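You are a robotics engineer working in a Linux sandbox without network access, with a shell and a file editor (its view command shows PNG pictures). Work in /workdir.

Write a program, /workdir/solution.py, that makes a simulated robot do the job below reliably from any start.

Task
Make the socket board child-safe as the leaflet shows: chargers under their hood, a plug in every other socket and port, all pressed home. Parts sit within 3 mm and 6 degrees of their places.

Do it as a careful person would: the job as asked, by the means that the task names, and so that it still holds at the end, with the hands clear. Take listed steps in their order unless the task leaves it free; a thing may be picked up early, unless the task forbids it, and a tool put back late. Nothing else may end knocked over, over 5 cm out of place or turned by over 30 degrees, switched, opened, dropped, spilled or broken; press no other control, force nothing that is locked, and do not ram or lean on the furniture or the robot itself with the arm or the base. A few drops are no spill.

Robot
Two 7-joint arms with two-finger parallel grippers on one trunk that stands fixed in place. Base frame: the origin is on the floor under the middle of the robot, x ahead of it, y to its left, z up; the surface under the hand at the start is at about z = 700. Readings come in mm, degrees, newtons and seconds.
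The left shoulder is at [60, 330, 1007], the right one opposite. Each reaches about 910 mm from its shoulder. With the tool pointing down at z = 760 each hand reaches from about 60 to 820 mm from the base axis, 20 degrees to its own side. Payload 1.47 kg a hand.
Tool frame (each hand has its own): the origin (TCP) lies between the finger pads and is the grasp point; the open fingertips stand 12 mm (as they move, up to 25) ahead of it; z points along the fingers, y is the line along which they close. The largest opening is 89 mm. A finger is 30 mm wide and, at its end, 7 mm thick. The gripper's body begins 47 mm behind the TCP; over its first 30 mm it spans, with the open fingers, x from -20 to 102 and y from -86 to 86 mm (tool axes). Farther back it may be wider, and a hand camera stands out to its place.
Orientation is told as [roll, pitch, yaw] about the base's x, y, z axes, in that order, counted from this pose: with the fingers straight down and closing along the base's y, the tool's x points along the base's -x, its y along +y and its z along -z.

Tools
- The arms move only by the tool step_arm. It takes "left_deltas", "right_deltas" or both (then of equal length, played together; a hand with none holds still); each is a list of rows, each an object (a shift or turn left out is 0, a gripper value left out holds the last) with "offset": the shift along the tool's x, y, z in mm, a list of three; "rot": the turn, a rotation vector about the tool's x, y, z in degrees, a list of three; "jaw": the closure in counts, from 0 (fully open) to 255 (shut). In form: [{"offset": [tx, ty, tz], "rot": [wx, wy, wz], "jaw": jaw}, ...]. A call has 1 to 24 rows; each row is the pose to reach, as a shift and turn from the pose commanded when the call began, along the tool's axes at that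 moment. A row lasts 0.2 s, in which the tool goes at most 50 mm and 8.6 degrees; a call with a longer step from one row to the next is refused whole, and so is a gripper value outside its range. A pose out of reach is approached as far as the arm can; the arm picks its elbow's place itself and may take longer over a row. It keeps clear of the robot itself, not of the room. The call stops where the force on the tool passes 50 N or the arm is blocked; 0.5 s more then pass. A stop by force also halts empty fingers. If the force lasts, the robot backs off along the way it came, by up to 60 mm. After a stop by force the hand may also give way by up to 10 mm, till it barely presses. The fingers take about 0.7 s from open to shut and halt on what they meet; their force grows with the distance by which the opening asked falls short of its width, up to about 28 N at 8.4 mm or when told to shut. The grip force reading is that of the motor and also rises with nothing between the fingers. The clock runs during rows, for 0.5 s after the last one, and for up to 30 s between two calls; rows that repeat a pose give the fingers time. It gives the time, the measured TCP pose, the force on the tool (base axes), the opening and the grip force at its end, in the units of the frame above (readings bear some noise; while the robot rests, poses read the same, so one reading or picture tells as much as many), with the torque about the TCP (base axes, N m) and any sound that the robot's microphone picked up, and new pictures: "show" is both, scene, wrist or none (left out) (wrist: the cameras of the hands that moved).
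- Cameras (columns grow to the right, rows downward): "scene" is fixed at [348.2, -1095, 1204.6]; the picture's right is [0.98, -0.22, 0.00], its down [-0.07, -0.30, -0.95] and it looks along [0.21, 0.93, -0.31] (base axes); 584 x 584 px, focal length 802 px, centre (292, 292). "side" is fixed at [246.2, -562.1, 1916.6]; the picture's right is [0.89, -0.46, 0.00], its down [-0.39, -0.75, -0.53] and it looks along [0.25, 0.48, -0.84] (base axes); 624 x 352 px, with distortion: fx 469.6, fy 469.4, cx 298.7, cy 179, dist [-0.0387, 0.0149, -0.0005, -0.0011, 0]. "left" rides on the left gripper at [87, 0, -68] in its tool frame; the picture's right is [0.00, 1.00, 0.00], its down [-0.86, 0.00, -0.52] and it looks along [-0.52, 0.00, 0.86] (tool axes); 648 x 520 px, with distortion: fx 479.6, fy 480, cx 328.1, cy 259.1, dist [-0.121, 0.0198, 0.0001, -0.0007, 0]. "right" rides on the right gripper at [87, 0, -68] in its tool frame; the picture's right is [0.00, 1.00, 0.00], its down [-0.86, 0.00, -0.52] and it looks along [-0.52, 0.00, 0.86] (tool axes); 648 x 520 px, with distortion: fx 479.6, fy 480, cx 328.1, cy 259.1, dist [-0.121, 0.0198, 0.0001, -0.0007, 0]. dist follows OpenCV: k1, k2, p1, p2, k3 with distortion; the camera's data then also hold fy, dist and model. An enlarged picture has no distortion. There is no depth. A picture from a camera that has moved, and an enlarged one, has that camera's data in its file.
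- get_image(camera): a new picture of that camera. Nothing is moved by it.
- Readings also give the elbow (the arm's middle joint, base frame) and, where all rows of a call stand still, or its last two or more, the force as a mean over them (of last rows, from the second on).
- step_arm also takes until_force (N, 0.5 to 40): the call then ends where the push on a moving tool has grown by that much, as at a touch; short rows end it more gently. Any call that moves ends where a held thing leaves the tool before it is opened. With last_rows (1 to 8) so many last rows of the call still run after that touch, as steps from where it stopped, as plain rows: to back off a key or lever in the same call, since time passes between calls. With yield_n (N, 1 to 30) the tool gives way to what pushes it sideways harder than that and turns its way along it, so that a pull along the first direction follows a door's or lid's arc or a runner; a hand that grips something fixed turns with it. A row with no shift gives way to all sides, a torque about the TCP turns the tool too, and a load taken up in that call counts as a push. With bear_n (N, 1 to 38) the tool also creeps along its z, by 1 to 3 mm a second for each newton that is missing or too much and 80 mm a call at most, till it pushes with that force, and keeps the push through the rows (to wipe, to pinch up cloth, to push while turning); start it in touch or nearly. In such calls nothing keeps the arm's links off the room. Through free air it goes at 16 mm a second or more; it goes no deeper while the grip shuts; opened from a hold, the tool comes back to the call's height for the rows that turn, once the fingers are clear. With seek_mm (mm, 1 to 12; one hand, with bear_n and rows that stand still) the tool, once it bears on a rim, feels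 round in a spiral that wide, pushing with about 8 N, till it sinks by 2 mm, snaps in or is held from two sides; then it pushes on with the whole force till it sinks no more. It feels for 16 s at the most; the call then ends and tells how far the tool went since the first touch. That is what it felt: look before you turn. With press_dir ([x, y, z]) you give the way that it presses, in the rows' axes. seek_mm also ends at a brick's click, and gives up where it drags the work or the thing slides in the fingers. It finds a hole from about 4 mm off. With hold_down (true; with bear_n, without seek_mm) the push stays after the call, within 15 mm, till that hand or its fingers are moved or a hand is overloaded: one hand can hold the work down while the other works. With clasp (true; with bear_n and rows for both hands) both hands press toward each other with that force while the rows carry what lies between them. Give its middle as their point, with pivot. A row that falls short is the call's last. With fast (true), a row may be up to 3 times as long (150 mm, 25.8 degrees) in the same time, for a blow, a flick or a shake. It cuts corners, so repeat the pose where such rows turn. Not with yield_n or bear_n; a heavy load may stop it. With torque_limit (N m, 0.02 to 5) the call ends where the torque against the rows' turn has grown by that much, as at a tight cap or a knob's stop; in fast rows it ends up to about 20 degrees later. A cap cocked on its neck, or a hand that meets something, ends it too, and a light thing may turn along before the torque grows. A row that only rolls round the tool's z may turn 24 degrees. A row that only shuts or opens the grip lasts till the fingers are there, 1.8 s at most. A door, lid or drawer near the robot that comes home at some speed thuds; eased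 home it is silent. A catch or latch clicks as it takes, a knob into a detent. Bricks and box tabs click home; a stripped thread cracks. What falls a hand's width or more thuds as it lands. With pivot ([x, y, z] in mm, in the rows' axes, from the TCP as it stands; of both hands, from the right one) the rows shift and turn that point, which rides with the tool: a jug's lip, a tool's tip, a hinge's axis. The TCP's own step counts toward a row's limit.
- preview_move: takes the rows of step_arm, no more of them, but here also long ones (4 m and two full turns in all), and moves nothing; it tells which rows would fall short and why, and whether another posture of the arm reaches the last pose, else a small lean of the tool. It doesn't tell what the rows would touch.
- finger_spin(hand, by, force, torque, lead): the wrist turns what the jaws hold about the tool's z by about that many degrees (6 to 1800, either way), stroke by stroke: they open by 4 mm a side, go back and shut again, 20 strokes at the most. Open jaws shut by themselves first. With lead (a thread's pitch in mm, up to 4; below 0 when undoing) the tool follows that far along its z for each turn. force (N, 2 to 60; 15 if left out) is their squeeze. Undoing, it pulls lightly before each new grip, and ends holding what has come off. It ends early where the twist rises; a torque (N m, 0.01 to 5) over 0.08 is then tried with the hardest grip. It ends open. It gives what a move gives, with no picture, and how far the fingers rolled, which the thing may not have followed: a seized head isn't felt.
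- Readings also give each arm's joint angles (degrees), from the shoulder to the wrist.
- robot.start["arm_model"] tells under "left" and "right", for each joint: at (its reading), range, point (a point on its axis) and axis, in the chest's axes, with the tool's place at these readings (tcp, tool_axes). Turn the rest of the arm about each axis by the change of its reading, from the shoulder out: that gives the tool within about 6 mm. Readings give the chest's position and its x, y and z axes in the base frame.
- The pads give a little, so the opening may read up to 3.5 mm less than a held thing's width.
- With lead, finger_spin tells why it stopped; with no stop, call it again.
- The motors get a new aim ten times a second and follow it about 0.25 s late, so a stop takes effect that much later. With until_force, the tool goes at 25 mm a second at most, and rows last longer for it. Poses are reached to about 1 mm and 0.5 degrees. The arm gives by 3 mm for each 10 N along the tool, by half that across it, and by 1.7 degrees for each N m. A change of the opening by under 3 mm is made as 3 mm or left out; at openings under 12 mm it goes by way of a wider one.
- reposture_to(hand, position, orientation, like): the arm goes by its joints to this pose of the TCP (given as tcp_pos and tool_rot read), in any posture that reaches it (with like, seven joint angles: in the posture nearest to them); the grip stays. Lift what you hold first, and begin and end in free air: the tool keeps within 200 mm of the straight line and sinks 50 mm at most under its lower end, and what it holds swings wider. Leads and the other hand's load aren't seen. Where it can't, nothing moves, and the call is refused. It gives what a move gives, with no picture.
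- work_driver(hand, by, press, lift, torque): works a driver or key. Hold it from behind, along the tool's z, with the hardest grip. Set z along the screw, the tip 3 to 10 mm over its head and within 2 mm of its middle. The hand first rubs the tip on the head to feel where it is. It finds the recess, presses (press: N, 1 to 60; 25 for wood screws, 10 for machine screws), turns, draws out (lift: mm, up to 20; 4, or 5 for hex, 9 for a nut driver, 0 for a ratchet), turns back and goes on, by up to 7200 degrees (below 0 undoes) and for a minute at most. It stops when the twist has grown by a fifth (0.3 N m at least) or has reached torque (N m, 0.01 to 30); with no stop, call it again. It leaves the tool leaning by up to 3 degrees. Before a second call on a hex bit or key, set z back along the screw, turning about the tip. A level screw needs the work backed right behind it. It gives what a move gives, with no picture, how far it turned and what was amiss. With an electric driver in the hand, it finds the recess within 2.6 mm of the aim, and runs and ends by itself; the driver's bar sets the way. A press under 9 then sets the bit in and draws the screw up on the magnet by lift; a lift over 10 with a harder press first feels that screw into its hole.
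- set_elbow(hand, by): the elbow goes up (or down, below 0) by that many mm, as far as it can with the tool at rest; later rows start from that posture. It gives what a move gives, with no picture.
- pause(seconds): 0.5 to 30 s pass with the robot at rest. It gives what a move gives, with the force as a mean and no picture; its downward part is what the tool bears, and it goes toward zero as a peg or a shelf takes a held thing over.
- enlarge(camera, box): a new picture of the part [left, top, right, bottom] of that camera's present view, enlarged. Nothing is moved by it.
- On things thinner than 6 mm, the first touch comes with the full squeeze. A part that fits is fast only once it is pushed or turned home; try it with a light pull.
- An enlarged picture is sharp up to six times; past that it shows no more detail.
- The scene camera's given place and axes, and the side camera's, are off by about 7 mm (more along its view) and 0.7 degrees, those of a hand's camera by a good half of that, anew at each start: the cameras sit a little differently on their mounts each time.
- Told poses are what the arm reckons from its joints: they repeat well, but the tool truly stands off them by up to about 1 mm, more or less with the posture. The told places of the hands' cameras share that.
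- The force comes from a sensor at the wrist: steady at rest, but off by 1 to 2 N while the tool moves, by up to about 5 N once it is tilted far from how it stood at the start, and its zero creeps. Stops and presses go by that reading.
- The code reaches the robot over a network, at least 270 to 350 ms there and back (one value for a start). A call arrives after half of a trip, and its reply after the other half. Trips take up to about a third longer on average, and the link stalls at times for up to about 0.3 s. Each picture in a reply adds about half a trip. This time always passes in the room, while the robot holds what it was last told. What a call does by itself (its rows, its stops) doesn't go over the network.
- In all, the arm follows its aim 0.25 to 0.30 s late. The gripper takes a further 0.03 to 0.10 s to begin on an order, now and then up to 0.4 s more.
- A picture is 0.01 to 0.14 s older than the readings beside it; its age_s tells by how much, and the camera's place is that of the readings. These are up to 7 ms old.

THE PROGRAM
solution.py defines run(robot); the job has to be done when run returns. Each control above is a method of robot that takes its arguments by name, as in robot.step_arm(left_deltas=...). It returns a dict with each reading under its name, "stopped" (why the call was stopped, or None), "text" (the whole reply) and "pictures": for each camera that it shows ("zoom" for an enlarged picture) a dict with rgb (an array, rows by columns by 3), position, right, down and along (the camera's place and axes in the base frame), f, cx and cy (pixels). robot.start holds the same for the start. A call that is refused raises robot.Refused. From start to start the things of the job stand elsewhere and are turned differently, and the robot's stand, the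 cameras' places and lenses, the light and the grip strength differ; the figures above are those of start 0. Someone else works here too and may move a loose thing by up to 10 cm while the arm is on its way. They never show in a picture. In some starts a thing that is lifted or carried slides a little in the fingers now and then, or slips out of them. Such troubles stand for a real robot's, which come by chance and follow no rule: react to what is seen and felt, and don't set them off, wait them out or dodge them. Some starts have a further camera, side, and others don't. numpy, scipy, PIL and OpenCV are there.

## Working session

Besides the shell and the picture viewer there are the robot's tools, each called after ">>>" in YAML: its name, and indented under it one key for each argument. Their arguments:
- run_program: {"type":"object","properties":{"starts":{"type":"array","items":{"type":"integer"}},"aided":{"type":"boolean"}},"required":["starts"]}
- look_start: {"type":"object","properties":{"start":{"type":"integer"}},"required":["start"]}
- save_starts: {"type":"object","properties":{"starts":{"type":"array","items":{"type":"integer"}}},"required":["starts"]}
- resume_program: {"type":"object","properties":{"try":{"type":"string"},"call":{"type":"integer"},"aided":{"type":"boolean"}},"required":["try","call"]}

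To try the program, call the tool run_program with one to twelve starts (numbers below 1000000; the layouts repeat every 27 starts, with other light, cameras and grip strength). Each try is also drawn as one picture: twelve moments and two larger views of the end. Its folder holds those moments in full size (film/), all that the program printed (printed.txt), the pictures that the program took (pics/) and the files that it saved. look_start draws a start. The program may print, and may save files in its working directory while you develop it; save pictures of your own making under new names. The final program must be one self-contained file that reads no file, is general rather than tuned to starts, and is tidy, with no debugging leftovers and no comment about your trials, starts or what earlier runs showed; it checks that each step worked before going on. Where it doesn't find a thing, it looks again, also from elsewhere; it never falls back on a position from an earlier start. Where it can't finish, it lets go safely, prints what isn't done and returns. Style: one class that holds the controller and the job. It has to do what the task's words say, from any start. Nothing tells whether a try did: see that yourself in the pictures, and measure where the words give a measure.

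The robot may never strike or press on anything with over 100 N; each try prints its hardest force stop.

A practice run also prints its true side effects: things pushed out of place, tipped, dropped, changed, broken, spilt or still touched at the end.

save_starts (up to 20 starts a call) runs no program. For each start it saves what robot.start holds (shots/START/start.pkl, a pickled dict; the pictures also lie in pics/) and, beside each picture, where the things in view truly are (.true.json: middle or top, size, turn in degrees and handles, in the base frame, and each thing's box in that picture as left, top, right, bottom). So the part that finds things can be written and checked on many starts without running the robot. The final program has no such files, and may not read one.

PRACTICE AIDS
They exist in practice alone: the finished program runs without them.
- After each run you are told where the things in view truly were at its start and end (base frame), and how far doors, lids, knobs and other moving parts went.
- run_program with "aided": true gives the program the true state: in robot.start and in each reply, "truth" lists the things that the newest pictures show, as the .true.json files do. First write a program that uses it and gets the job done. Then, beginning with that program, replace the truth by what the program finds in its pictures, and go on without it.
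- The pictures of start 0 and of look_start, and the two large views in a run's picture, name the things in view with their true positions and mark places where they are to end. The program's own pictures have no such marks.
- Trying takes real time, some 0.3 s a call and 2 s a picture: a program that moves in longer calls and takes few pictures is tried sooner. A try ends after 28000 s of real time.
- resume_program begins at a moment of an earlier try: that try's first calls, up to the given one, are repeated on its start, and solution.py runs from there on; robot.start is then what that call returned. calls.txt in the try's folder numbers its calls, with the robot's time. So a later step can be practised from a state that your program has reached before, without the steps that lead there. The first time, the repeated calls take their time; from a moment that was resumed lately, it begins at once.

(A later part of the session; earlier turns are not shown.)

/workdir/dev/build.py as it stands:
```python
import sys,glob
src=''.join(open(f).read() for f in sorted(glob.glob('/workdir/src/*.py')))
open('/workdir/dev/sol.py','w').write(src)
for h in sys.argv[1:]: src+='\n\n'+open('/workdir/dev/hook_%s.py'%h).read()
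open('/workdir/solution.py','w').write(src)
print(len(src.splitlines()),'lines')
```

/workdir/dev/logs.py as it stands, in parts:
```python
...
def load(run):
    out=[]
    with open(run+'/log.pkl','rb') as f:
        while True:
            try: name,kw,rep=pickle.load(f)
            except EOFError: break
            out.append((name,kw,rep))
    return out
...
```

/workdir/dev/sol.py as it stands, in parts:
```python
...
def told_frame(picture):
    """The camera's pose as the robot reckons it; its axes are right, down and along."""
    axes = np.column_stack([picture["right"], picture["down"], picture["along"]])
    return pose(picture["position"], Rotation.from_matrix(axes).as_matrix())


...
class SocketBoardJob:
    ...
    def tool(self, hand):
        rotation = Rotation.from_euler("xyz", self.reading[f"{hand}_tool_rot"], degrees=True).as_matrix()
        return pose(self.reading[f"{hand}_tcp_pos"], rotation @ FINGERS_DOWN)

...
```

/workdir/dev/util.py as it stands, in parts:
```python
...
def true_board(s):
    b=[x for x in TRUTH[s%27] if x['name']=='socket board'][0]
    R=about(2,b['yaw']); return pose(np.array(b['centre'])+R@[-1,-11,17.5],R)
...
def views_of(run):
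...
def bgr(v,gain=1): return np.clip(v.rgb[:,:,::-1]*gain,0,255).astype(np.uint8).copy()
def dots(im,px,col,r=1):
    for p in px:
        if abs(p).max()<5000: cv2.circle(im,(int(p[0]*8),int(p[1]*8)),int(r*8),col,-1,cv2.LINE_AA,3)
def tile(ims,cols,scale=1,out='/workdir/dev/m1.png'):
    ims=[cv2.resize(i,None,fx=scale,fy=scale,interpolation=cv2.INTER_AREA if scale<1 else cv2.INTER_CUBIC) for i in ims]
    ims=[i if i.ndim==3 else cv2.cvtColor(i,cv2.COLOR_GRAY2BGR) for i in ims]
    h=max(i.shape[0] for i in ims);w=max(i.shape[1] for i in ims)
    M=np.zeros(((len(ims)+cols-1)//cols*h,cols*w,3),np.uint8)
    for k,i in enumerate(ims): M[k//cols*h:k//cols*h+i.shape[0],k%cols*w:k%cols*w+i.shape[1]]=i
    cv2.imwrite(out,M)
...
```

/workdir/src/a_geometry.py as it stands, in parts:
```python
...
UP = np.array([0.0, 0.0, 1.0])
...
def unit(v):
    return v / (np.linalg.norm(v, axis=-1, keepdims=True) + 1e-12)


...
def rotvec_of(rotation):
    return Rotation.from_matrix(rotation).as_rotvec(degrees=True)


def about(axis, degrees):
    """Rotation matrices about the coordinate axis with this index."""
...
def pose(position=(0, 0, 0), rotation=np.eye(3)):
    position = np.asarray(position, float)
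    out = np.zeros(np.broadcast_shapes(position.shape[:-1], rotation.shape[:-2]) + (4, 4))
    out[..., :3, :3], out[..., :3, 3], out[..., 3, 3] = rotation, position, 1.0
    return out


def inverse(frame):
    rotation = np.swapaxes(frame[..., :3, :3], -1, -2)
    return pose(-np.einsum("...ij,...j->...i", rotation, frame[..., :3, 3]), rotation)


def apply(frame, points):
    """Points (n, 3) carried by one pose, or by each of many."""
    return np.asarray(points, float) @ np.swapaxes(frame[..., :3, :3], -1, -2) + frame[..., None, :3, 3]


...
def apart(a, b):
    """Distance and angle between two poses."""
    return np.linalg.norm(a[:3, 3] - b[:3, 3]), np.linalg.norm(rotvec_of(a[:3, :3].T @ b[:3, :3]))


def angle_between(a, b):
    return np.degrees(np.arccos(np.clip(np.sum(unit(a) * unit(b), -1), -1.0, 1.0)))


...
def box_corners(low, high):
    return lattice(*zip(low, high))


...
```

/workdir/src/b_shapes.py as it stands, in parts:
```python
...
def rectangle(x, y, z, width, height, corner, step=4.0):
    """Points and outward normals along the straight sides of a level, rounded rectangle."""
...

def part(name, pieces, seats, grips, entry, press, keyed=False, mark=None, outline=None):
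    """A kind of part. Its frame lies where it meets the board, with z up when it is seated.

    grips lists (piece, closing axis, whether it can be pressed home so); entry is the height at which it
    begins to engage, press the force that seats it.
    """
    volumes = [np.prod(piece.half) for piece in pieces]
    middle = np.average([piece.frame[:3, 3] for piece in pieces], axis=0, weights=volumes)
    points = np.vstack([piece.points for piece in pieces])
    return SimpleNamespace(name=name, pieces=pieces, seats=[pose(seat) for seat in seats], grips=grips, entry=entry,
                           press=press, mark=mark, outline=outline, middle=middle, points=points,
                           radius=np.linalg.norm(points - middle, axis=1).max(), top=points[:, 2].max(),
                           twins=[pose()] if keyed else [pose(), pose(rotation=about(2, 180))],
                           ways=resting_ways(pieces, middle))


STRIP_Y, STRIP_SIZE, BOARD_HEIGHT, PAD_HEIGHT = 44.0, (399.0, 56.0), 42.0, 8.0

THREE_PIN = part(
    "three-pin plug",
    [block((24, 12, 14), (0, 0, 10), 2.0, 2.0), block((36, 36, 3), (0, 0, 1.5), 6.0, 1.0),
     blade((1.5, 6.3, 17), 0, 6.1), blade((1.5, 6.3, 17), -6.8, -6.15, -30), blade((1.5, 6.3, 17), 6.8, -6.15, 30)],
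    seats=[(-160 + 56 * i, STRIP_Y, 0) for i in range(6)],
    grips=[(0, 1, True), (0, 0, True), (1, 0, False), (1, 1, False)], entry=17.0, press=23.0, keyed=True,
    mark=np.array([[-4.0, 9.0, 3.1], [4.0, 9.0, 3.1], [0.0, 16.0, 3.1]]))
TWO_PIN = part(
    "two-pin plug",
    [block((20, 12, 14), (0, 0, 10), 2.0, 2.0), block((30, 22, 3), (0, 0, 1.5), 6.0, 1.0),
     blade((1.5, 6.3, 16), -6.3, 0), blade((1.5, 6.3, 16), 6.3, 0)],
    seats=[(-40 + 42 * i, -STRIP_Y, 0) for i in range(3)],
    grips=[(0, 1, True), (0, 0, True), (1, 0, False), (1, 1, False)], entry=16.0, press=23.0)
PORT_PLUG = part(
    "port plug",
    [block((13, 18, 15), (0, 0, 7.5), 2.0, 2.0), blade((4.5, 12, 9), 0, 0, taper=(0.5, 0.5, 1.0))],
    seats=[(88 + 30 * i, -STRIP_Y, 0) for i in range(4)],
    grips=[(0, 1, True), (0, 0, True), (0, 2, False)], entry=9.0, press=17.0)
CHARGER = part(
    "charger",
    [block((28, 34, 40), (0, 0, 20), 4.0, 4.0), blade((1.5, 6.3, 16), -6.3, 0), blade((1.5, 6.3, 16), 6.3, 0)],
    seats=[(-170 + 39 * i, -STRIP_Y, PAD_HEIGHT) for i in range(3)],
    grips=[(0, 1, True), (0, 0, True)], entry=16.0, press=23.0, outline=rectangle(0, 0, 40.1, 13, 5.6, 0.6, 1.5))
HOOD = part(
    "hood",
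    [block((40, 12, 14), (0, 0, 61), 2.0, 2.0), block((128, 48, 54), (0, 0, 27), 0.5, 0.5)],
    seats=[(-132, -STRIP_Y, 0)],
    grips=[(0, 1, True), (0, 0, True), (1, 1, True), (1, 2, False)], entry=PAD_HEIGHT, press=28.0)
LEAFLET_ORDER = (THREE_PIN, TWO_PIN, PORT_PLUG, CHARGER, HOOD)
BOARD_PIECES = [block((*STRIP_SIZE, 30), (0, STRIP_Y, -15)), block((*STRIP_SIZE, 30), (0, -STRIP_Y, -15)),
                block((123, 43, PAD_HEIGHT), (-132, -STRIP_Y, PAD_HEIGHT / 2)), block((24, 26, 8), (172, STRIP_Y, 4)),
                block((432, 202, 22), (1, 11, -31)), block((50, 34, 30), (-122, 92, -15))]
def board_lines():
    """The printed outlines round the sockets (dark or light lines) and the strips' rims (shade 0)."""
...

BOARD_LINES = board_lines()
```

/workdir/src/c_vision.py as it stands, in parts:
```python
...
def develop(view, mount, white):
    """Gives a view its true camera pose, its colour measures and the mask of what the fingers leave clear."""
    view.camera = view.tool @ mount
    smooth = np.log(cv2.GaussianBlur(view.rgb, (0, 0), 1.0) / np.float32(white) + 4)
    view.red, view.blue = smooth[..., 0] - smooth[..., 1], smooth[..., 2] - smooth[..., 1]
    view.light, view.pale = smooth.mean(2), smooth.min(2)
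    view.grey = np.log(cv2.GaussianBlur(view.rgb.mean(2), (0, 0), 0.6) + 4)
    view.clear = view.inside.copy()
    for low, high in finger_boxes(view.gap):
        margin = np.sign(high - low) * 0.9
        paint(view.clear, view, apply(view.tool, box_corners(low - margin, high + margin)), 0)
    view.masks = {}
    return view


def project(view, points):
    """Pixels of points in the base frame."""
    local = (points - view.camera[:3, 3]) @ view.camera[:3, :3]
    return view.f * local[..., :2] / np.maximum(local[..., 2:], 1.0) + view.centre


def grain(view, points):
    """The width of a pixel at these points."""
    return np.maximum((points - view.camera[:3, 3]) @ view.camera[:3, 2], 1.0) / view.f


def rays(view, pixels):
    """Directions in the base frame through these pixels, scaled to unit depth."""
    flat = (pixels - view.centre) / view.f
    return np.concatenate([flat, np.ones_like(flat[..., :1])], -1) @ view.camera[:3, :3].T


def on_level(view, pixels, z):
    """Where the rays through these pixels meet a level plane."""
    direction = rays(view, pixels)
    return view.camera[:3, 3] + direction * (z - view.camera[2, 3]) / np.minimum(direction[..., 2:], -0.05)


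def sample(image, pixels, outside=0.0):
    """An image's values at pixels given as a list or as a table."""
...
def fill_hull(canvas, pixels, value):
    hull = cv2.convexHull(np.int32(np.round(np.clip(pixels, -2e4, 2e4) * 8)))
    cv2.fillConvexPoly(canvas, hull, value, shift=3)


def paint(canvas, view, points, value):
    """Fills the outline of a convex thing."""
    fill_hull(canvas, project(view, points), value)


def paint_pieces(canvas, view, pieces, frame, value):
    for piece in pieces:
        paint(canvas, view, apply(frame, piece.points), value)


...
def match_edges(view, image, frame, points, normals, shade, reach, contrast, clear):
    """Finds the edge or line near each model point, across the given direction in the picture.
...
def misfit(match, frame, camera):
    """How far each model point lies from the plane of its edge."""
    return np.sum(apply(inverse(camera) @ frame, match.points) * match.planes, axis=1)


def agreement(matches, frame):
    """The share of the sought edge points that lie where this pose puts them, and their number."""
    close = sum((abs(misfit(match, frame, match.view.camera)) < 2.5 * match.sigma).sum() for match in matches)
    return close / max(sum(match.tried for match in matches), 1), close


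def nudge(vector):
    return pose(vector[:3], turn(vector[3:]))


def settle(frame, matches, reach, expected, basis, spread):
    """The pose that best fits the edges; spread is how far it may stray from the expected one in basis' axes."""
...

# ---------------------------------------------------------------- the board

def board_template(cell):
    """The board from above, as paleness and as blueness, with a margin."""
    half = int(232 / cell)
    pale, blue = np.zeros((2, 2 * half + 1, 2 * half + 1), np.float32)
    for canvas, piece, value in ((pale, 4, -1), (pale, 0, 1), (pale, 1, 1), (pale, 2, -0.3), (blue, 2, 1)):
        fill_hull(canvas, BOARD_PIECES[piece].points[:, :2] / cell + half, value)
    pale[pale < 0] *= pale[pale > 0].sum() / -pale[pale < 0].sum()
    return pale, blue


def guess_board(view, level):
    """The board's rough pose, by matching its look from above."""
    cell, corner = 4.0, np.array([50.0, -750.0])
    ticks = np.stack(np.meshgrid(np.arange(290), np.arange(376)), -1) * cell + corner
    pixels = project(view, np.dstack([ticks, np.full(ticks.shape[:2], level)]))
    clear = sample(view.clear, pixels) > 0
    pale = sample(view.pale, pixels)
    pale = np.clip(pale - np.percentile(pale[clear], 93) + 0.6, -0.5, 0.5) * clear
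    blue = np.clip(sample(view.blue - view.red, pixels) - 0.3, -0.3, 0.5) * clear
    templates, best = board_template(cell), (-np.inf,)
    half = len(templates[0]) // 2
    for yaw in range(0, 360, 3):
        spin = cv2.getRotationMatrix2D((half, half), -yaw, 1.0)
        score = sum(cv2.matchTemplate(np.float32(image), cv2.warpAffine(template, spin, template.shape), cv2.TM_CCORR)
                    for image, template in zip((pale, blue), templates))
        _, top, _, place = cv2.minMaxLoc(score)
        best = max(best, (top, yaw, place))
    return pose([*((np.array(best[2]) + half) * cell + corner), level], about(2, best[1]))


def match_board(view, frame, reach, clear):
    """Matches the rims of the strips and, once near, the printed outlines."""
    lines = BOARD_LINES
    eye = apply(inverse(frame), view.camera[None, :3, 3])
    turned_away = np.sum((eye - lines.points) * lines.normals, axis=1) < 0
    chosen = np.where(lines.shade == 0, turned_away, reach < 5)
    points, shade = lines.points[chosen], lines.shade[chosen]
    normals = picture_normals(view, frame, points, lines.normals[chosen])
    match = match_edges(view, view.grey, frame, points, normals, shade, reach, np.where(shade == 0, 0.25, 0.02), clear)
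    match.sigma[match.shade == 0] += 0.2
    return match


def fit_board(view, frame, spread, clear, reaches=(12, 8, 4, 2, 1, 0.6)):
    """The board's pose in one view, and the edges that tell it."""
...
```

View /workdir/dev/m1.png

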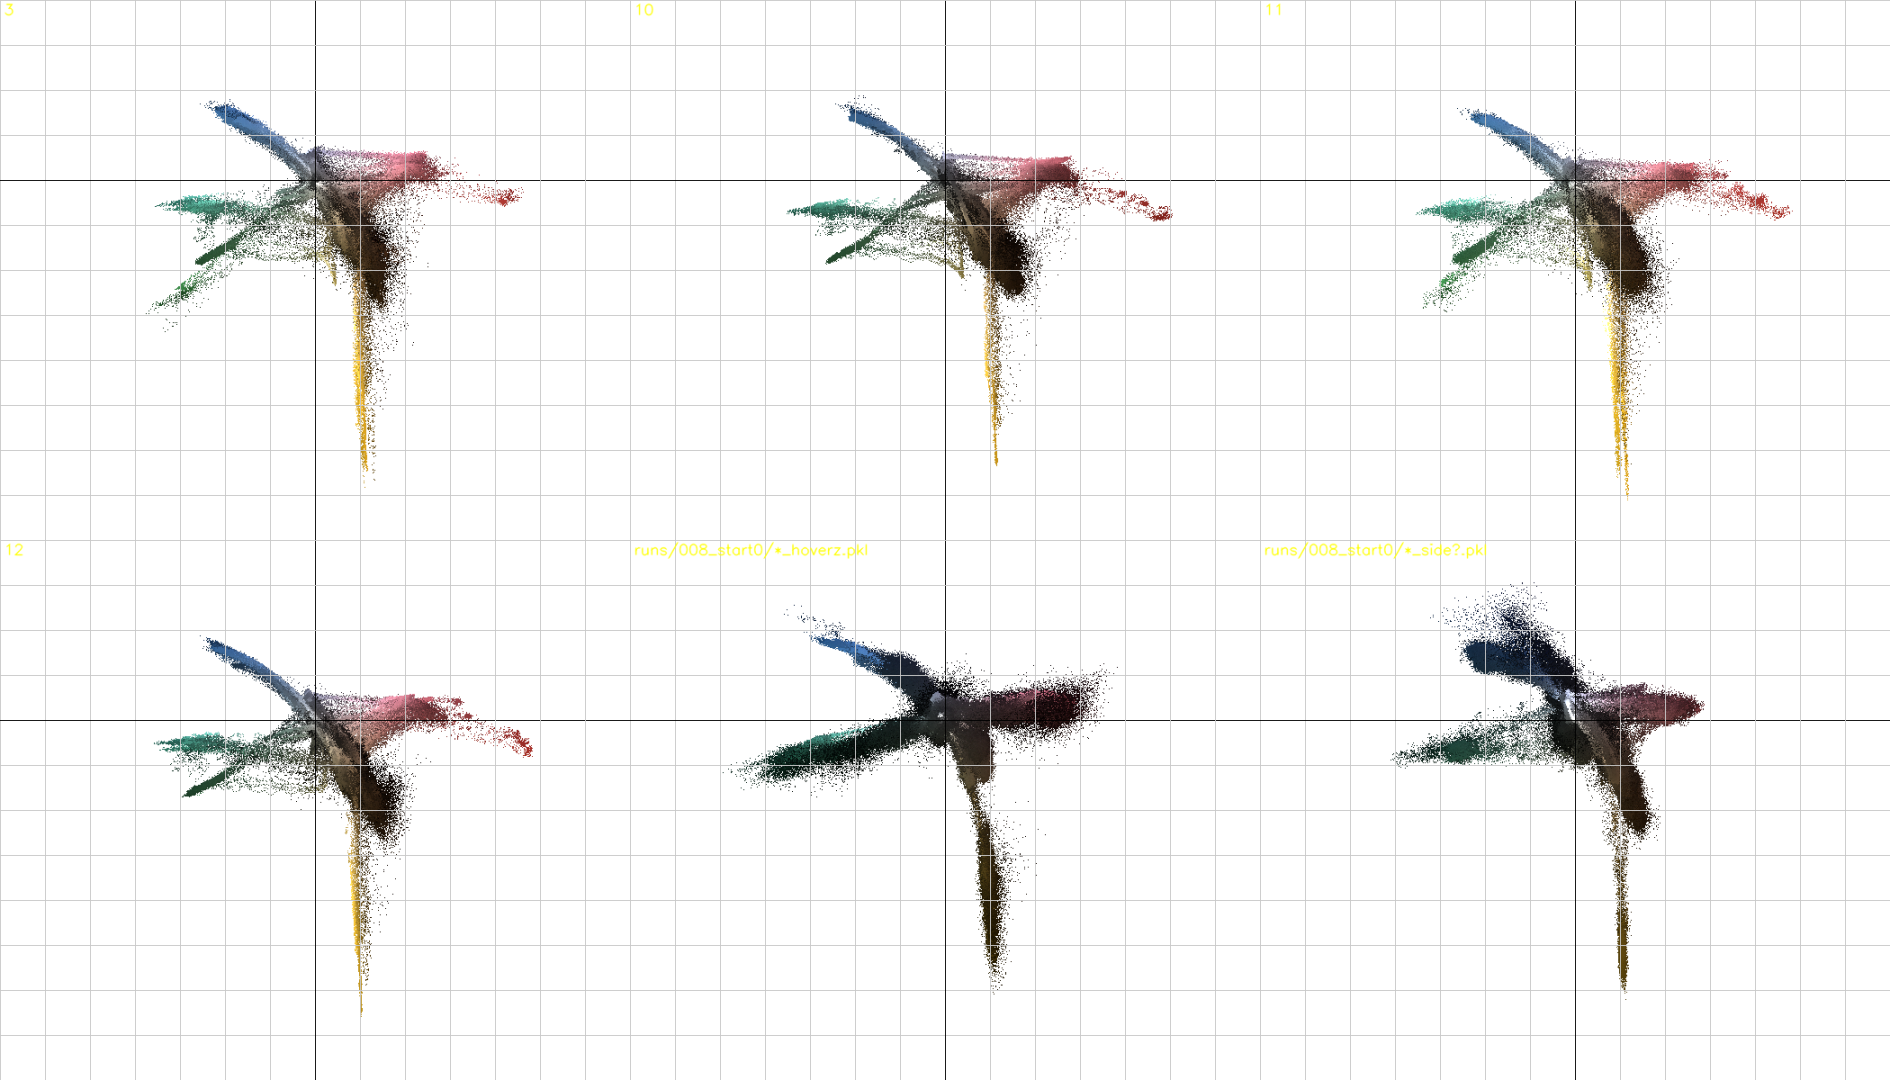

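```bash
cd /workdir; cat > dev/t4.py <<'E'
from util import *
p=pickle.load(open('runs/004_start0/leaf.pkl','rb'))
K=np.array([[p['f'],0,p['cx']],[0,p['fy'],p['cy']],[0,0,1]])
n=cv2.undistortPoints(np.array([[[178,84],[573,92],[561,362],[182,364]]],float),K,p['dist'])[:,0].reshape(-1,2)
C=told_frame(p); d=np.c_[n,np.ones(4)]@C[:3,:3].T
def res(x):
    W,H,tilt,yaw,cx,cy=x
    P=apply(pose([cx,cy,718],about(2,yaw)@about(1,-tilt)),[[0,-W/2,0],[0,W/2,0],[H,W/2,0],[H,-W/2,0]])-C[:3,3]
    return (unit(P)-unit(d)).ravel()*480
r=least_squares(res,[420,300,60,0,880,20]); print(r.x,r.fun)
E
python dev/t4.py
cat > dev/t5.py <<'E'
from util import *
ims=[]
for s in (3,11,10):
    V,M=views_of(f'runs/011_start{s}')
    for v in (V[1],V[4]):
        l=v.light-np.percentile(v.light,65)
        ims.append(np.uint8(np.clip(np.dstack([128+(v.blue-v.red)*200,128+l*150,128+(v.red-0.2)*500]),0,255)))
tile(ims,3,0.9)
E
python dev/t5.py
```

```text
[424.99 300.56  60.74  -0.43 888.16  33.05] [ 0.07 -0.1   0.12 -0.08 -0.06 -0.13  0.14  0.06  0.84 -0.13  0.1  -0.78]
```

View /workdir/dev/m1.png

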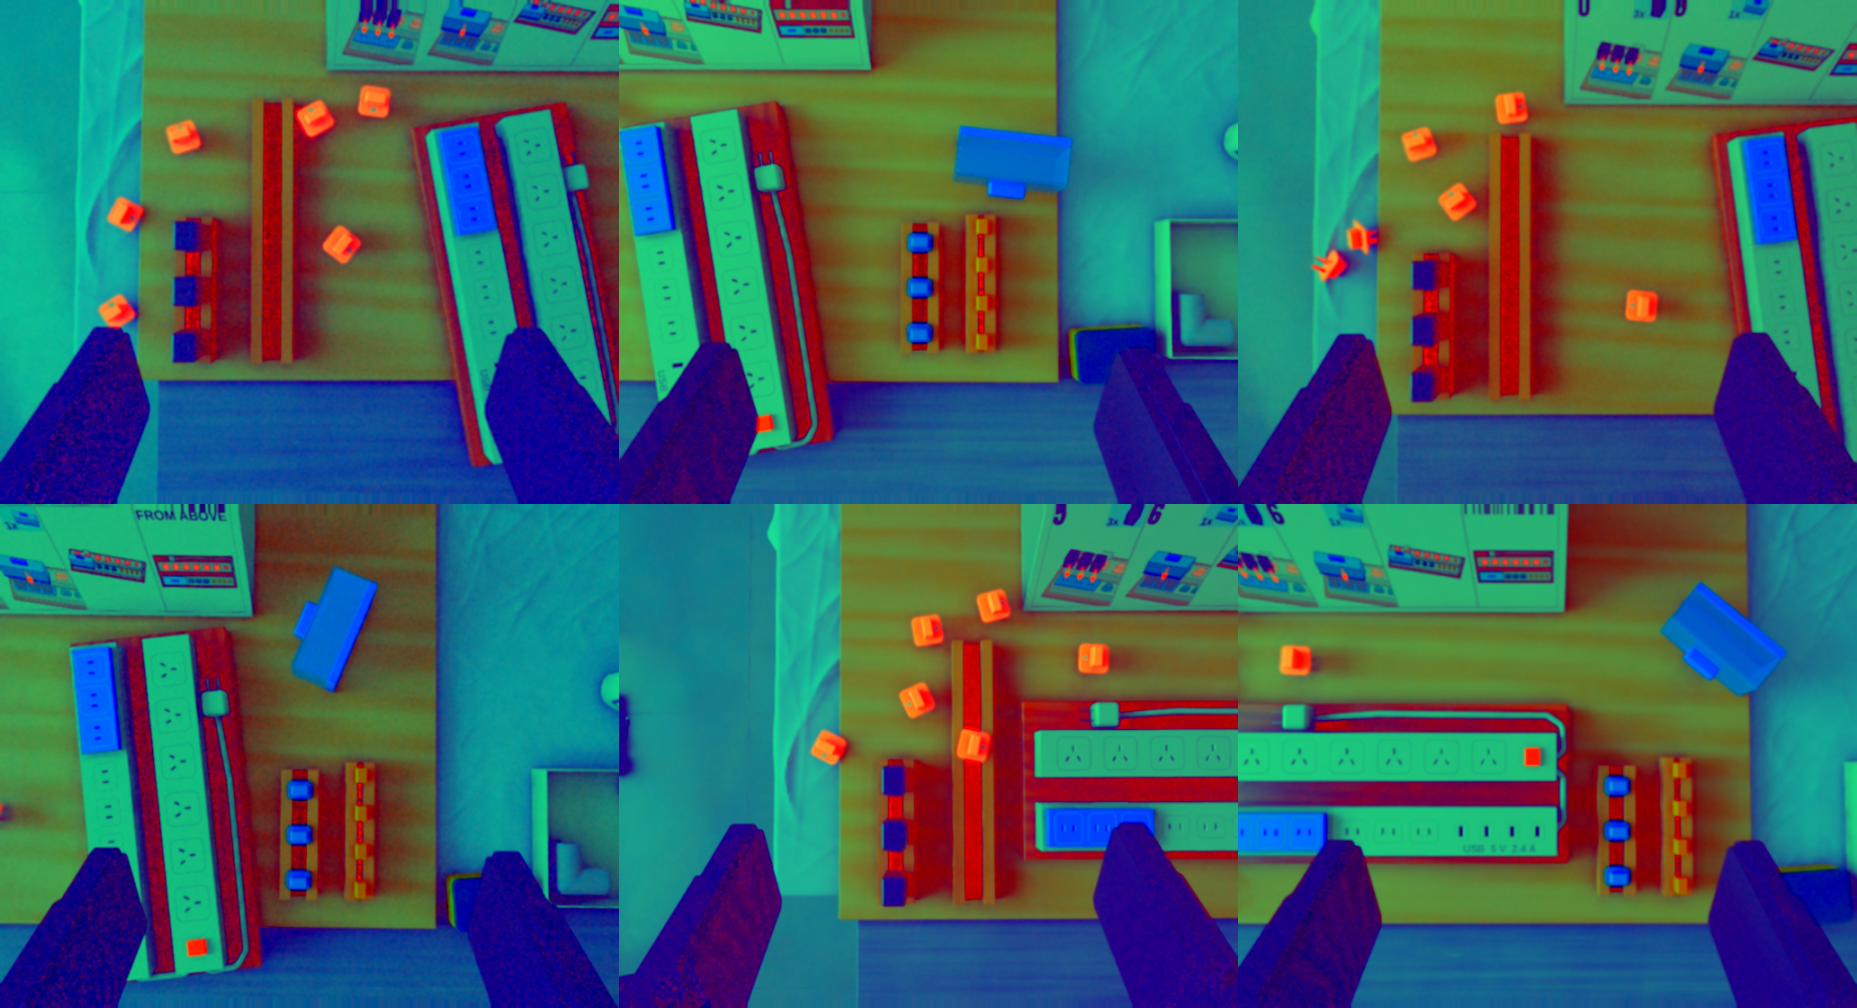

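```bash
cd /workdir; python - <<'E'
s=open('src/c_vision.py').read()
i=s.index('# ---------------------------------------------------------------- the board'); j=s.index('def match_board')
s=s[:i]+'''# ---------------------------------------------------------------- the board

def from_above(view, image, level, cell=CELL):
    """An image laid onto a level plane, on the grid of the map."""
    ticks = np.stack(np.meshgrid(*(np.arange(0, span, cell) for span in MAP_SIZE)), -1) + MAP_CORNER
    return sample(image, project(view, np.dstack([ticks, np.full(ticks.shape[:2], level)])))


def best_match(view, level, images, patterns, yaws):
    """The level pose at which patterns, each a list of (outline, value), best match images of the view."""
    cell, half, best = 4.0, 60, (-np.inf,)
    images = [from_above(view, np.float32(image * view.clear), level, cell) for image in images]
    for yaw in yaws:
        score = 0.0
        for image, pattern in zip(images, patterns):
            template = np.zeros((2 * half + 1, 2 * half + 1), np.float32)
            for outline, value in pattern:
                fill_hull(template, (outline @ about(2, yaw).T)[:, :2] / cell + half, value)
            score = score + cv2.matchTemplate(image, template, cv2.TM_CCORR)
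        _, top, _, place = cv2.minMaxLoc(score)
        best = max(best, (top, yaw, place))
    return pose([*((np.array(best[2]) + half) * cell + MAP_CORNER), level], about(2, best[1])), best[0] * cell ** 2


def guess_board(view, level):
    """The board's rough pose, from its white strips on a dark base and its blue pad."""
    first, second, pad, _, base = (piece.points for piece in BOARD_PIECES[:5])
    pale = np.clip(view.pale - np.percentile(view.pale[view.clear > 0], 93) + 0.6, -0.5, 0.5)
    blue = np.clip(view.blue - view.red - 0.3, -0.3, 0.5)
    patterns = [[(base, -0.85), (first, 1), (second, 1), (pad, -0.3)], [(pad, 1)]]
    return best_match(view, level, [pale, blue], patterns, range(0, 360, 3))[0]


'''+s[j:]
s=s.replace('''    view.light, view.pale = smooth.mean(2), smooth.min(2)
''','''    view.light, view.pale = smooth.mean(2) - np.percentile(smooth[::4, ::4], 70), smooth.min(2)
''').replace('''    view.masks = {}
''','')
s+='''# ---------------------------------------------------------------- loose parts

def likeness(view, kind):
    """How surely each pixel has the colour of this kind: over 1 is sure, under -1 surely not."""
    red, blue, light = view.red, view.blue, view.light
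    if kind is THREE_PIN:
        return (red + np.minimum(blue, 0) - 0.19) / 0.12
    if kind is TWO_PIN:
        return (-red - 1.3 * abs(blue + 0.12) - 0.12) / 0.18
    if kind is PORT_PLUG:
        return (-blue - 2 * np.maximum(red - 0.26, 0) + 0.15 * np.clip(light, -1, 0) - 0.62) / 0.14
    if kind is CHARGER:
        return np.minimum((blue - red + 0.2) / 0.15, (-light - 0.15 - np.maximum(blue - red - 0.4, 0)) / 0.2)
    return (blue - red - 0.22) / 0.35


def blobs(view, kind, clear, level):
    """Rough middles of what may be parts of this kind, each with how well it is seen."""
    mask = cv2.morphologyEx(np.uint8(likeness(view, kind) > 0) & clear, cv2.MORPH_OPEN, np.ones((3, 3)))
    count, labels, stats, centres = cv2.connectedComponentsWithStats(mask)
    found = []
    for label in range(1, count):
        width = grain(view, on_level(view, centres[label], level))
        share = stats[label, cv2.CC_STAT_AREA] * width ** 2 / kind.shadow
        if not 0.3 < share < 3.5:
            continue
        blob = np.uint8(labels == label)
        whole = not (cv2.dilate(blob, np.ones((5, 5))) > clear).any()
        pixels = np.float32(np.argwhere(blob)[:, ::-1])
        stop = (cv2.TERM_CRITERIA_MAX_ITER, 20, 0)
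        for centre in cv2.kmeans(pixels, max(1, int(share + 0.3)), None, stop, 2, cv2.KMEANS_PP_CENTERS)[2]:
            place = on_level(view, centre, level)
            found.append((whole - angle_between(view.camera[:3, 3] - place, UP) / 90, place))
    return found


def patch_of(view, kind, clear, middle, width):
    """A view cut down to the surroundings of one part, with pixels of this width."""
    half = int((1.25 * kind.radius + 14) / width)
    scale = grain(view, middle) / width
    shift = half - scale * project(view, middle)

    def cut(image):
        if scale < 0.7:
            image = cv2.GaussianBlur(image, (0, 0), 0.4 / scale)
        return cv2.warpAffine(image, np.column_stack([np.eye(2) * scale, shift]), (2 * half + 1, 2 * half + 1))

    limit = 3.0 if kind is HOOD else 1.0
    like = cut(np.float32(np.clip(likeness(view, kind), -limit, limit)))
    clear = np.uint8(cut(np.float32(clear)) > 0.9)
    return SimpleNamespace(f=view.f * scale, centre=view.centre * scale + shift, camera=view.camera, tool=view.tool,
                           like=like, evidence=np.clip(like, -1, 1) * clear, light=cut(view.light), clear=clear,
                           width=width, blur=max(scale, 1.0))


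def silhouette(kind, frame, patch, pieces=None):
    canvas = np.zeros(patch.clear.shape, np.uint8)
    paint_pieces(canvas, patch, kind.coloured if pieces is None else pieces, frame, 1)
    return canvas


def match_outline(kind, frame, patch, reach):
    """Matches the outline of a part against the edges of its colour."""
    points, normals = [], []
    for piece in kind.coloured:
        pixels = project(patch, apply(frame, piece.points))
        ring = cv2.convexHull(np.float32(pixels), returnPoints=False)[:, 0]
        ring = np.append(ring, ring[0])
        sides = np.diff(pixels[ring], axis=0)
        run = np.append(0, np.cumsum(np.linalg.norm(sides, axis=1)))
        stops = np.arange(0, run[-1], 4.0)
        points.append(np.column_stack([np.interp(stops, run, values) for values in piece.points[ring].T]))
        normals.append(unit(sides[np.searchsorted(run, stops, "right") - 1, ::-1] * [1, -1]))
    points, normals = np.vstack(points), np.vstack(normals)
    beyond = project(patch, apply(frame, points))[:, None] + normals[:, None] * np.array([[2.5], [5.0]])
    outer = ~sample(silhouette(kind, frame, patch), beyond).any(1)
    return match_edges(patch, patch.like, frame, points[outer], normals[outer], np.zeros(outer.sum()), reach,
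                       0.55 / patch.blur ** 0.5, patch.clear)


def fit_part(kind, frame, patches, spread, basis=None, reaches=(4, 2.5, 1.5, 0.8, 0.4)):
    """The part's pose that best fits its outlines, and the share of them that agrees."""
    expected = frame
    basis = pose(middle_of(kind, frame)) if basis is None else basis
    for reach in reaches:
        matches = [match_outline(kind, frame, patch, reach) for patch in patches]
        frame = settle(frame, matches, reach, expected, basis, spread)
    return frame, agreement(matches, frame)[0]


def merit(kind, frame, patch):
    """How well a pose explains the part's colour, its shading and its mark, as an area."""
    eye = apply(inverse(frame), patch.camera[None, :3, 3])
    faces = np.zeros(patch.clear.shape, np.uint8)
    layers = sorted(kind.coloured, key=lambda piece: piece.frame[2, 3] * np.sign(eye[0, 2]))
    for number, piece in enumerate(layers):
        corners = box_corners(-piece.half, piece.half)
        for axis, side in enumerate(apply(inverse(piece.frame), eye)[0]):
            if abs(side) > piece.half[axis]:
                face = corners[corners[:, axis] * side > 0]
                paint(faces, patch, apply(frame @ piece.frame, face), 2 + 3 * number + axis)
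        if kind.mark is not None and piece is kind.pieces[1] and eye[0, 2] > 0:
            paint(faces, patch, apply(frame, kind.mark), 1)
    whole = silhouette(kind, frame, patch) > 0
    body = silhouette(kind, frame, patch, [piece for piece in kind.coloured if not piece.pin]) > 0
    gain = np.where(body, patch.evidence, np.maximum(patch.evidence, -0.3))[whole].sum()
    gain -= 3 * patch.evidence[faces == 1].sum() + (patch.clear[faces == 1]).sum() * 0.0
    lit = whole & (patch.evidence > 0.5) & (faces > 1)
    if lit.sum() > 20:
        labels, light = faces[lit], patch.light[lit] - patch.light[lit].mean()
        explained = np.sum(np.bincount(labels, light) ** 2 / np.maximum(np.bincount(labels), 1))
        gain += 0.15 * lit.sum() * explained / (np.sum(light ** 2) + 1e-3 * lit.sum())
    return gain * patch.width ** 2


def meeting_point(origins, directions, guess):
    """The point nearest to some rays; along a single ray, the one nearest to the guess."""
    across = np.eye(3) - directions[:, :, None] * directions[:, None, :]
    return np.linalg.solve(across.sum(0) + 1e-3 * np.eye(3), np.einsum("nij,nj->i", across, origins) + 1e-3 * guess)


def candidates(kind, patches, guess):
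    """Resting poses at all yaws, each shifted to where it covers most of the colour; the best come first."""
    origins = np.array([patch.camera[:3, 3] for patch in patches])
    margin = int(13 / patches[0].width)
    found = []
    for way, yaw in itertools.product(kind.ways, range(0, 360, 15)):
        frame = placed(kind, about(2, yaw) @ way.rotation, guess)
        gain, directions = 0.0, []
        for patch in patches:
            template = np.float32(silhouette(kind, frame, patch)[margin:-margin, margin:-margin])
            _, top, _, place = cv2.minMaxLoc(cv2.matchTemplate(patch.evidence, template, cv2.TM_CCORR))
            gain += top
            directions.append(unit(rays(patch, project(patch, guess) + place - margin)))
        found.append((gain, placed(kind, frame[:3, :3], meeting_point(origins, np.array(directions), guess))))
    return [frame for _, frame in sorted(found, key=lambda entry: -entry[0])]


def locate(kind, views, clears, guess, tries):
    """The pose of a loose part near a guess of its middle, with the share of its outline that agrees."""
    coarse = [patch_of(view, kind, clear, guess, kind.radius / 24) for view, clear in zip(views, clears)]
    starts = []
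    for frame in candidates(kind, coarse, guess):
        if len(starts) < tries and all(turn_between(kind, frame, other) > 24 for other in starts):
            starts.append(frame)
    middle = middle_of(kind, starts[0])
    fine = [patch_of(view, kind, clear, middle, kind.radius / 110) for view, clear in zip(views, clears)]
    fits = [fit_part(kind, frame, fine, [8, 8, 8, 6, 6, 15]) for frame in starts]
    if kind.mark is not None:
        best = max(fits, key=lambda fit: fit[1])[0]
        fits += [fit_part(kind, best @ pose(rotation=about(2, yaw)), fine, [8, 8, 8, 6, 6, 15]) for yaw in (90, 180, 270)]
    return max(fits, key=lambda fit: sum(merit(kind, fit[0], patch) for patch in fine))


'''
open('src/c_vision.py','w').write(s)

s=open('src/b_shapes.py').read()
s=s.replace("def part(name, pieces, seats, grips, entry, press, keyed=False, mark=None, outline=None):","def part(name, pieces, seats, grips, entry, press, mark=None, bare_pins=False):")
s=s.replace("press=press, mark=mark, outline=outline, middle=middle, points=points,","press=press, mark=mark, middle=middle, points=points, shadow=ConvexHull(points).area / 4.4,\n                           coloured=[piece for piece in pieces if not (bare_pins and piece.pin)],")
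s=s.replace("twins=[pose()] if keyed else [pose(), pose(rotation=about(2, 180))],","twins=[pose()] if mark is not None else [pose(), pose(rotation=about(2, 180))],")
s=s.replace(" keyed=True,","").replace("outline=rectangle(0, 0, 40.1, 13, 5.6, 0.6, 1.5))","bare_pins=True)")
s=s.replace('''STRIP_Y, STRIP_SIZE, BOARD''','''def middle_of(kind, frame):
    return apply(frame, kind.middle[None])[..., 0, :]


def placed(kind, rotation, middle):
    """The pose of a part that has this rotation and its middle here."""
    return pose(middle - rotation @ kind.middle, rotation)


def turn_between(kind, a, b):
    """The angle between two poses of a part, whichever of its like ends is taken."""
    return min(apart(a @ twin, b)[1] for twin in kind.twins)


STRIP_Y, STRIP_SIZE, BOARD''')
s=s.replace('''BOARD_LINES = board_lines()
''','''BOARD_LINES = board_lines()
LEAFLET_WIDTH, LEAFLET_SLOPE = 425.0, np.array([150.0, 0.0, 265.0])
TABLE_LEVEL, MAT_HEIGHT, RACK_HEIGHT, RAIL_WIDTH = 700.0, 15.0, 20.0, 12.0
CELL, MAP_CORNER, MAP_SIZE = 2.0, np.array([50.0, -900.0]), np.array([1300.0, 1800.0])
''')
open('src/b_shapes.py','w').write(s)
E
cat > src/d_map.py <<'E'
# ---------------------------------------------------------------- the map of heights

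def cells_of(points):
    return (points[..., :2] - MAP_CORNER) / CELL


def disc(radius):
    size = 2 * int(round(radius / CELL)) + 1
    return cv2.getStructuringElement(cv2.MORPH_ELLIPSE, (size, size))


def heights_at(heights, points):
    cells = np.clip(cells_of(points) + 0.5, 0, np.array(heights.shape[::-1]) - 1).astype(np.intp)
    return heights[cells[..., 1], cells[..., 0]]


def stamp(heights, points):
    """Raises the map to the top of a convex thing."""
    cells = cells_of(points)
    low, high = np.maximum(cells.min(0).astype(int) - 1, 0), np.maximum(cells.max(0).astype(int) + 3, 0)
    window = heights[low[1]:high[1], low[0]:high[0]]
    if window.size:
        top = np.zeros_like(window)
        fill_hull(top, cells - low, float(points[:, 2].max()))
        np.maximum(window, top, out=window)


def find_leaflet(views, level):
    """The pose of the leaflet's foot line: pale paper beyond it, wood before and beside it."""
    half = LEAFLET_WIDTH / 2
    pattern = [(box_corners([-14, -half - 24, 0], [20, half + 24, 0]), -1.0),
               (box_corners([0, -half, 0], [20, half, 0]), 1.0)]
    found = []
    for view in views:
        paper = np.clip(np.minimum((view.blue - view.red + 0.25) / 0.15, (view.light + 0.5) / 0.2), -1, 1)
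        beyond = on_level(view, np.dstack(np.meshgrid(*map(np.arange, paper.shape[::-1]))), level)[..., 0] > 750
        found.append(best_match(view, level, [paper * beyond], [pattern], range(-15, 16)))
    return max(found, key=lambda match: match[1])[0]


def leaflet_points(leaflet, start=0.0, end=1.0):
    """Corners of the wedge under a part of the leaflet's slope, with what stands behind it."""
    half, (run, _, rise) = LEAFLET_WIDTH / 2 + 4, LEAFLET_SLOPE
    profile = np.array([[start * run - 4, 0, start * rise], [end * run - 4, 0, end * rise], [run + 40, 0, 0]])
    return apply(leaflet, np.vstack([profile + [0, side, 0] for side in (-half, half)]))


def map_ground(views, clears, level, leaflet):
    """Heights of what stays put: the table, the mat at this level, the racks and the leaflet."""
    wood = groove = False
    for view, clear in zip(views, clears):
        brown = np.uint8(view.blue - view.red < -0.33) & clear
        size = int(32 / grain(view, on_level(view, view.centre, level))) | 1
        sunk = cv2.morphologyEx(view.light, cv2.MORPH_BLACKHAT, np.ones((size, size)))
        wood |= from_above(view, brown, level) > 0
        groove |= from_above(view, np.uint8((sunk > 0.5) & (view.light < -0.8)) & brown, level + RACK_HEIGHT) > 0
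    wood = cv2.morphologyEx(np.uint8(wood), cv2.MORPH_OPEN, disc(12))
    count, labels, stats, _ = cv2.connectedComponentsWithStats(wood)
    large = 1 + np.flatnonzero(stats[1:, cv2.CC_STAT_AREA] > (150 / CELL) ** 2)
    mat = np.zeros_like(wood)
    fill_hull(mat, cv2.boxPoints(cv2.minAreaRect(np.argwhere(np.isin(labels, large))[:, ::-1])), 1)
    heights = np.float32(level - MAT_HEIGHT * (1 - mat))
    groove = cv2.morphologyEx(np.uint8(groove) & cv2.erode(mat, disc(10)), cv2.MORPH_OPEN, np.ones((2, 2)))
    count, labels = cv2.connectedComponents(cv2.morphologyEx(groove, cv2.MORPH_CLOSE, np.ones((1, int(56 / CELL)))))
    for label in range(1, count):
        centre, size, angle = cv2.minAreaRect(np.argwhere(labels == label)[:, ::-1])
        if max(size) * CELL > 70:
            grown = np.add(size, 2 / CELL * np.where(np.array(size) < max(size), RAIL_WIDTH, 3))
            fill_hull(heights, cv2.boxPoints((centre, tuple(grown), angle)), level + RACK_HEIGHT)
    for start in np.arange(0, 1, 0.04):
        stamp(heights, leaflet_points(leaflet, start, start + 0.04))
    rows = np.flatnonzero(mat.any(1))
    beside = np.maximum(rows[0] - np.arange(len(mat)), np.arange(len(mat)) - rows[-1])[:, None] * CELL
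    return np.maximum(heights, np.float32(np.select([beside > 240, beside > 160], [level + 280, level + 40]))), mat


E
python dev/build.py
cat > dev/t6.py <<'E'
from util import *
def draw(im,v,kind,frame,col=(0,255,0)):
    for p in kind.pieces:
        h=cv2.convexHull(np.int32(project(v,apply(frame,p.points))*8)); cv2.polylines(im,[h],True,col,1,cv2.LINE_AA,3)
    if kind.mark is not None: cv2.polylines(im,[np.int32(project(v,apply(frame,kind.mark))*8)],True,(255,255,0),1,cv2.LINE_AA,3)
ims=[]
for s in (3,10,11,12):
    V,M=views_of(f'runs/011_start{s}'); T=true_board(s)
    for h,vs in (('left',V[:3]),('right',V[3:])):
        ms=[fit_board(v,T,[20,20,5,1,1,5],v.clear)[1] for v in vs[1:]]
        # calibrate with the board held at the truth
        r=least_squares(lambda c:np.concatenate([misfit(m,T,m.view.tool@M[h]@nudge(c)) for m in ms]+[c/[3,3,3,.3,.3,.3]]),np.zeros(6),loss='soft_l1')
        for v in vs: develop(v,M[h]@nudge(r.x),np.ones(3))
    t=time.time(); leaf=find_leaflet([V[2],V[5]],715); t1=time.time()
    C=[]
    for v in V:
        c=v.clear.copy(); paint_pieces(c,v,BOARD_PIECES,T,0); paint(c,v,leaflet_points(leaf),0); C.append(c)
    H,mat=map_ground(V,C,715,leaf); t2=time.time()
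    print(s,leaf[:3,3],rotvec_of(leaf[:3,:3]),'%.2f %.2f'%(t1-t,t2-t1))
    o=np.zeros(H.shape+(3,),np.uint8)
    for k in (0,3,2,5,1,4):
        v=V[k]; m=from_above(v,v.clear,730)>0; o[m]=from_above(v,bgr(v),730)[m]
    e=cv2.morphologyEx(np.minimum(H,760),cv2.MORPH_GRADIENT,np.ones((2,2)))>3; o[e]=(0,255,255)
    for kind in LEAFLET_ORDER:
        B=sorted([b for v,c in zip(V,C) for b in blobs(v,kind,c,735)],key=lambda b:-b[0]); K=[]
        for q,p in B:
            if all(np.linalg.norm(p-k[1])>kind.radius for k in K): K.append((q,p))
        print('  ',kind.name,int(kind.shadow),[(round(q,1),int(p[0]),int(p[1])) for q,p in K])
        for q,p in K: dots(o,cells_of(p[None]),(255,0,255),2)
    ims.append(np.rot90(o[:,130:560])[:,60:-60].copy())
tile(ims,2,1.25)
E
python dev/t6.py
```

```text
929 lines
3 [934.  28. 715.] [0. 0. 1.] 0.25 0.62
   three-pin plug 992 [(np.float64(0.9), 706, 222), (np.float64(0.9), 623, 502), (np.float64(0.9), 743, 495), (np.float64(0.8), 839, 419), (np.float64(0.8), 863, 255), (np.float64(0.7), 885, 180)]
   two-pin plug 629 [(np.float64(1.0), 710, -245), (np.float64(1.0), 655, -245), (np.float64(0.9), 600, -245), (np.float64(0.6), 913, -779)]
   port plug 340 [(np.float64(0.9), 684, -321), (np.float64(0.9), 730, -321), (np.float64(0.9), 636, -321), (np.float64(0.9), 590, -321)]
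   charger 1545 [(np.float64(1.0), 710, -246), (np.float64(1.0), 655, -245), (np.float64(0.9), 648, 400), (np.float64(0.9), 600, -245), (np.float64(0.9), 716, 400), (np.float64(0.9), 580, 400), (np.float64(0.8), 744, -654), (np.float64(0.7), 432, 538), (np.float64(0.6), 737, 811), (np.float64(0.6), 768, 842), (np.float64(0.6), 789, -316), (np.float64(0.6), 919, -404), (np.float64(0.6), 832, -330), (np.float64(-0.3), 443, 479), (np.float64(-0.3), 550, -320), (np.float64(-0.3), 575, 536), (np.float64(-0.3), 575, 756), (np.float64(-0.4), 526, 359), (np.float64(-0.4), 746, -600), (np.float64(-0.4), 517, -376), (np.float64(-0.4), 531, -157), (np.float64(-0.4), 943, -741), (np.float64(-0.4), 468, -390), (np.float64(-0.4), 539, 300), (np.float64(-0.4), 519, 121), (np.float64(-0.4), 482, 604), (np.float64(-0.4), 482, 826), (np.float64(-0.4), 463, -821), (np.float64(-0.4), 990, -760), (np.float64(-0.5), 999, -826)]
   hood 7259 [(np.float64(0.8), 813, -360)]
10 [886. -72. 715.] [0. 0. 1.] 0.18 0.52
   three-pin plug 992 [(np.float64(0.9), 707, 209), (np.float64(0.9), 706, 396), (np.float64(0.9), 765, 279), (np.float64(0.8), 816, 56), (np.float64(0.8), 853, 266), (np.float64(0.7), 884, 182)]
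   two-pin plug 629 [(np.float64(0.9), 661, -343), (np.float64(0.9), 606, -343), (np.float64(0.8), 551, -343)]
   port plug 340 [(np.float64(0.9), 681, -418), (np.float64(0.9), 633, -417), (np.float64(0.9), 587, -418), (np.float64(0.8), 540, -418)]
   charger 1545 [(np.float64(0.9), 664, 308), (np.float64(0.9), 661, -343), (np.float64(0.9), 596, 307), (np.float64(0.9), 606, -343), (np.float64(0.8), 528, 309), (np.float64(0.8), 551, -344), (np.float64(0.7), 843, -419), (np.float64(0.7), 640, -779), (np.float64(0.6), 747, 804), (np.float64(0.6), 717, 641), (np.float64(-0.3), 587, 518), (np.float64(-0.3), 584, 739), (np.float64(-0.3), 409, 371), (np.float64(-0.4), 540, -799), (np.float64(-0.4), 483, 363), (np.float64(-0.4), 486, 588), (np.float64(-0.4), 483, 808), (np.float64(-0.4), 474, -398), (np.float64(-0.4), 478, -113), (np.float64(-0.4), 478, 106)]
   hood 7259 [(np.float64(0.8), 844, -469)]
11 [886.  28. 715.] [0. 0. 1.] 0.17 0.68
   three-pin plug 992 [(np.float64(1.0), 709, 496), (np.float64(0.9), 675, 536), (np.float64(0.9), 626, 144), (np.float64(0.9), 754, 373), (np.float64(0.8), 825, 421), (np.float64(0.8), 872, 306)]
   two-pin plug 629 [(np.float64(1.0), 660, -245), (np.float64(0.9), 605, -245), (np.float64(0.8), 550, -244), (np.float64(0.6), 831, -781), (np.float64(-0.3), 527, -446)]
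   port plug 340 [(np.float64(0.9), 680, -321), (np.float64(0.9), 632, -321), (np.float64(0.9), 586, -322), (np.float64(0.8), 539, -321)]
   charger 1545 [(np.float64(1.0), 678, 502), (np.float64(1.0), 660, -246), (np.float64(0.9), 663, 400), (np.float64(0.9), 605, -245), (np.float64(0.9), 594, 400), (np.float64(0.8), 550, -245), (np.float64(0.8), 526, 399), (np.float64(0.7), 816, -296), (np.float64(0.7), 880, -322), (np.float64(0.7), 836, -247), (np.float64(0.7), 900, -271), (np.float64(0.6), 695, 810), (np.float64(0.6), 753, 812), (np.float64(0.6), 787, -628), (np.float64(0.6), 812, 857), (np.float64(-0.4), 557, 242), (np.float64(-0.4), 696, -600), (np.float64(-0.4), 679, -409), (np.float64(-0.4), 475, -384), (np.float64(-0.4), 476, 400), (np.float64(-0.4), 489, 841), (np.float64(-0.4), 911, -411), (np.float64(-0.4), 436, -397), (np.float64(-0.4), 474, 115), (np.float64(-0.4), 476, 629), (np.float64(-0.4), 467, 325), (np.float64(-0.4), 472, -334)]
   hood 7259 [(np.float64(0.8), 865, -285)]
12 [934. -24. 715.] [0. 0. 0.] 0.23 0.72
   three-pin plug 992 [(np.float64(1.0), 682, 452), (np.float64(0.9), 653, 98), (np.float64(0.9), 766, 123), (np.float64(0.8), 575, 163), (np.float64(0.8), 796, 349), (np.float64(0.8), 857, 305)]
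   two-pin plug 629 [(np.float64(1.0), 708, -293), (np.float64(0.9), 653, -293), (np.float64(0.9), 598, -293)]
   port plug 340 [(np.float64(0.9), 681, -370), (np.float64(0.9), 727, -370), (np.float64(0.9), 634, -370), (np.float64(0.8), 587, -369)]
   charger 1545 [(np.float64(1.0), 708, -294), (np.float64(0.9), 653, -293), (np.float64(0.9), 599, -293), (np.float64(0.9), 717, 361), (np.float64(0.9), 649, 362), (np.float64(0.8), 821, -430), (np.float64(0.8), 580, 362), (np.float64(0.8), 805, -371), (np.float64(0.8), 513, 428), (np.float64(0.7), 869, -343), (np.float64(0.7), 685, -730), (np.float64(0.6), 772, 821), (np.float64(0.6), 841, -388), (np.float64(0.6), 731, 649), (np.float64(-0.4), 522, -363), (np.float64(-0.4), 689, -613), (np.float64(-0.4), 600, -608), (np.float64(-0.4), 518, 141), (np.float64(-0.4), 486, -381), (np.float64(-0.4), 523, 90), (np.float64(-0.4), 518, -309), (np.float64(-0.4), 535, 316), (np.float64(-0.4), 473, 125), (np.float64(-0.4), 476, -324)]
   hood 7259 [(np.float64(0.8), 571, -533), (np.float64(0.8), 831, -391)]
```

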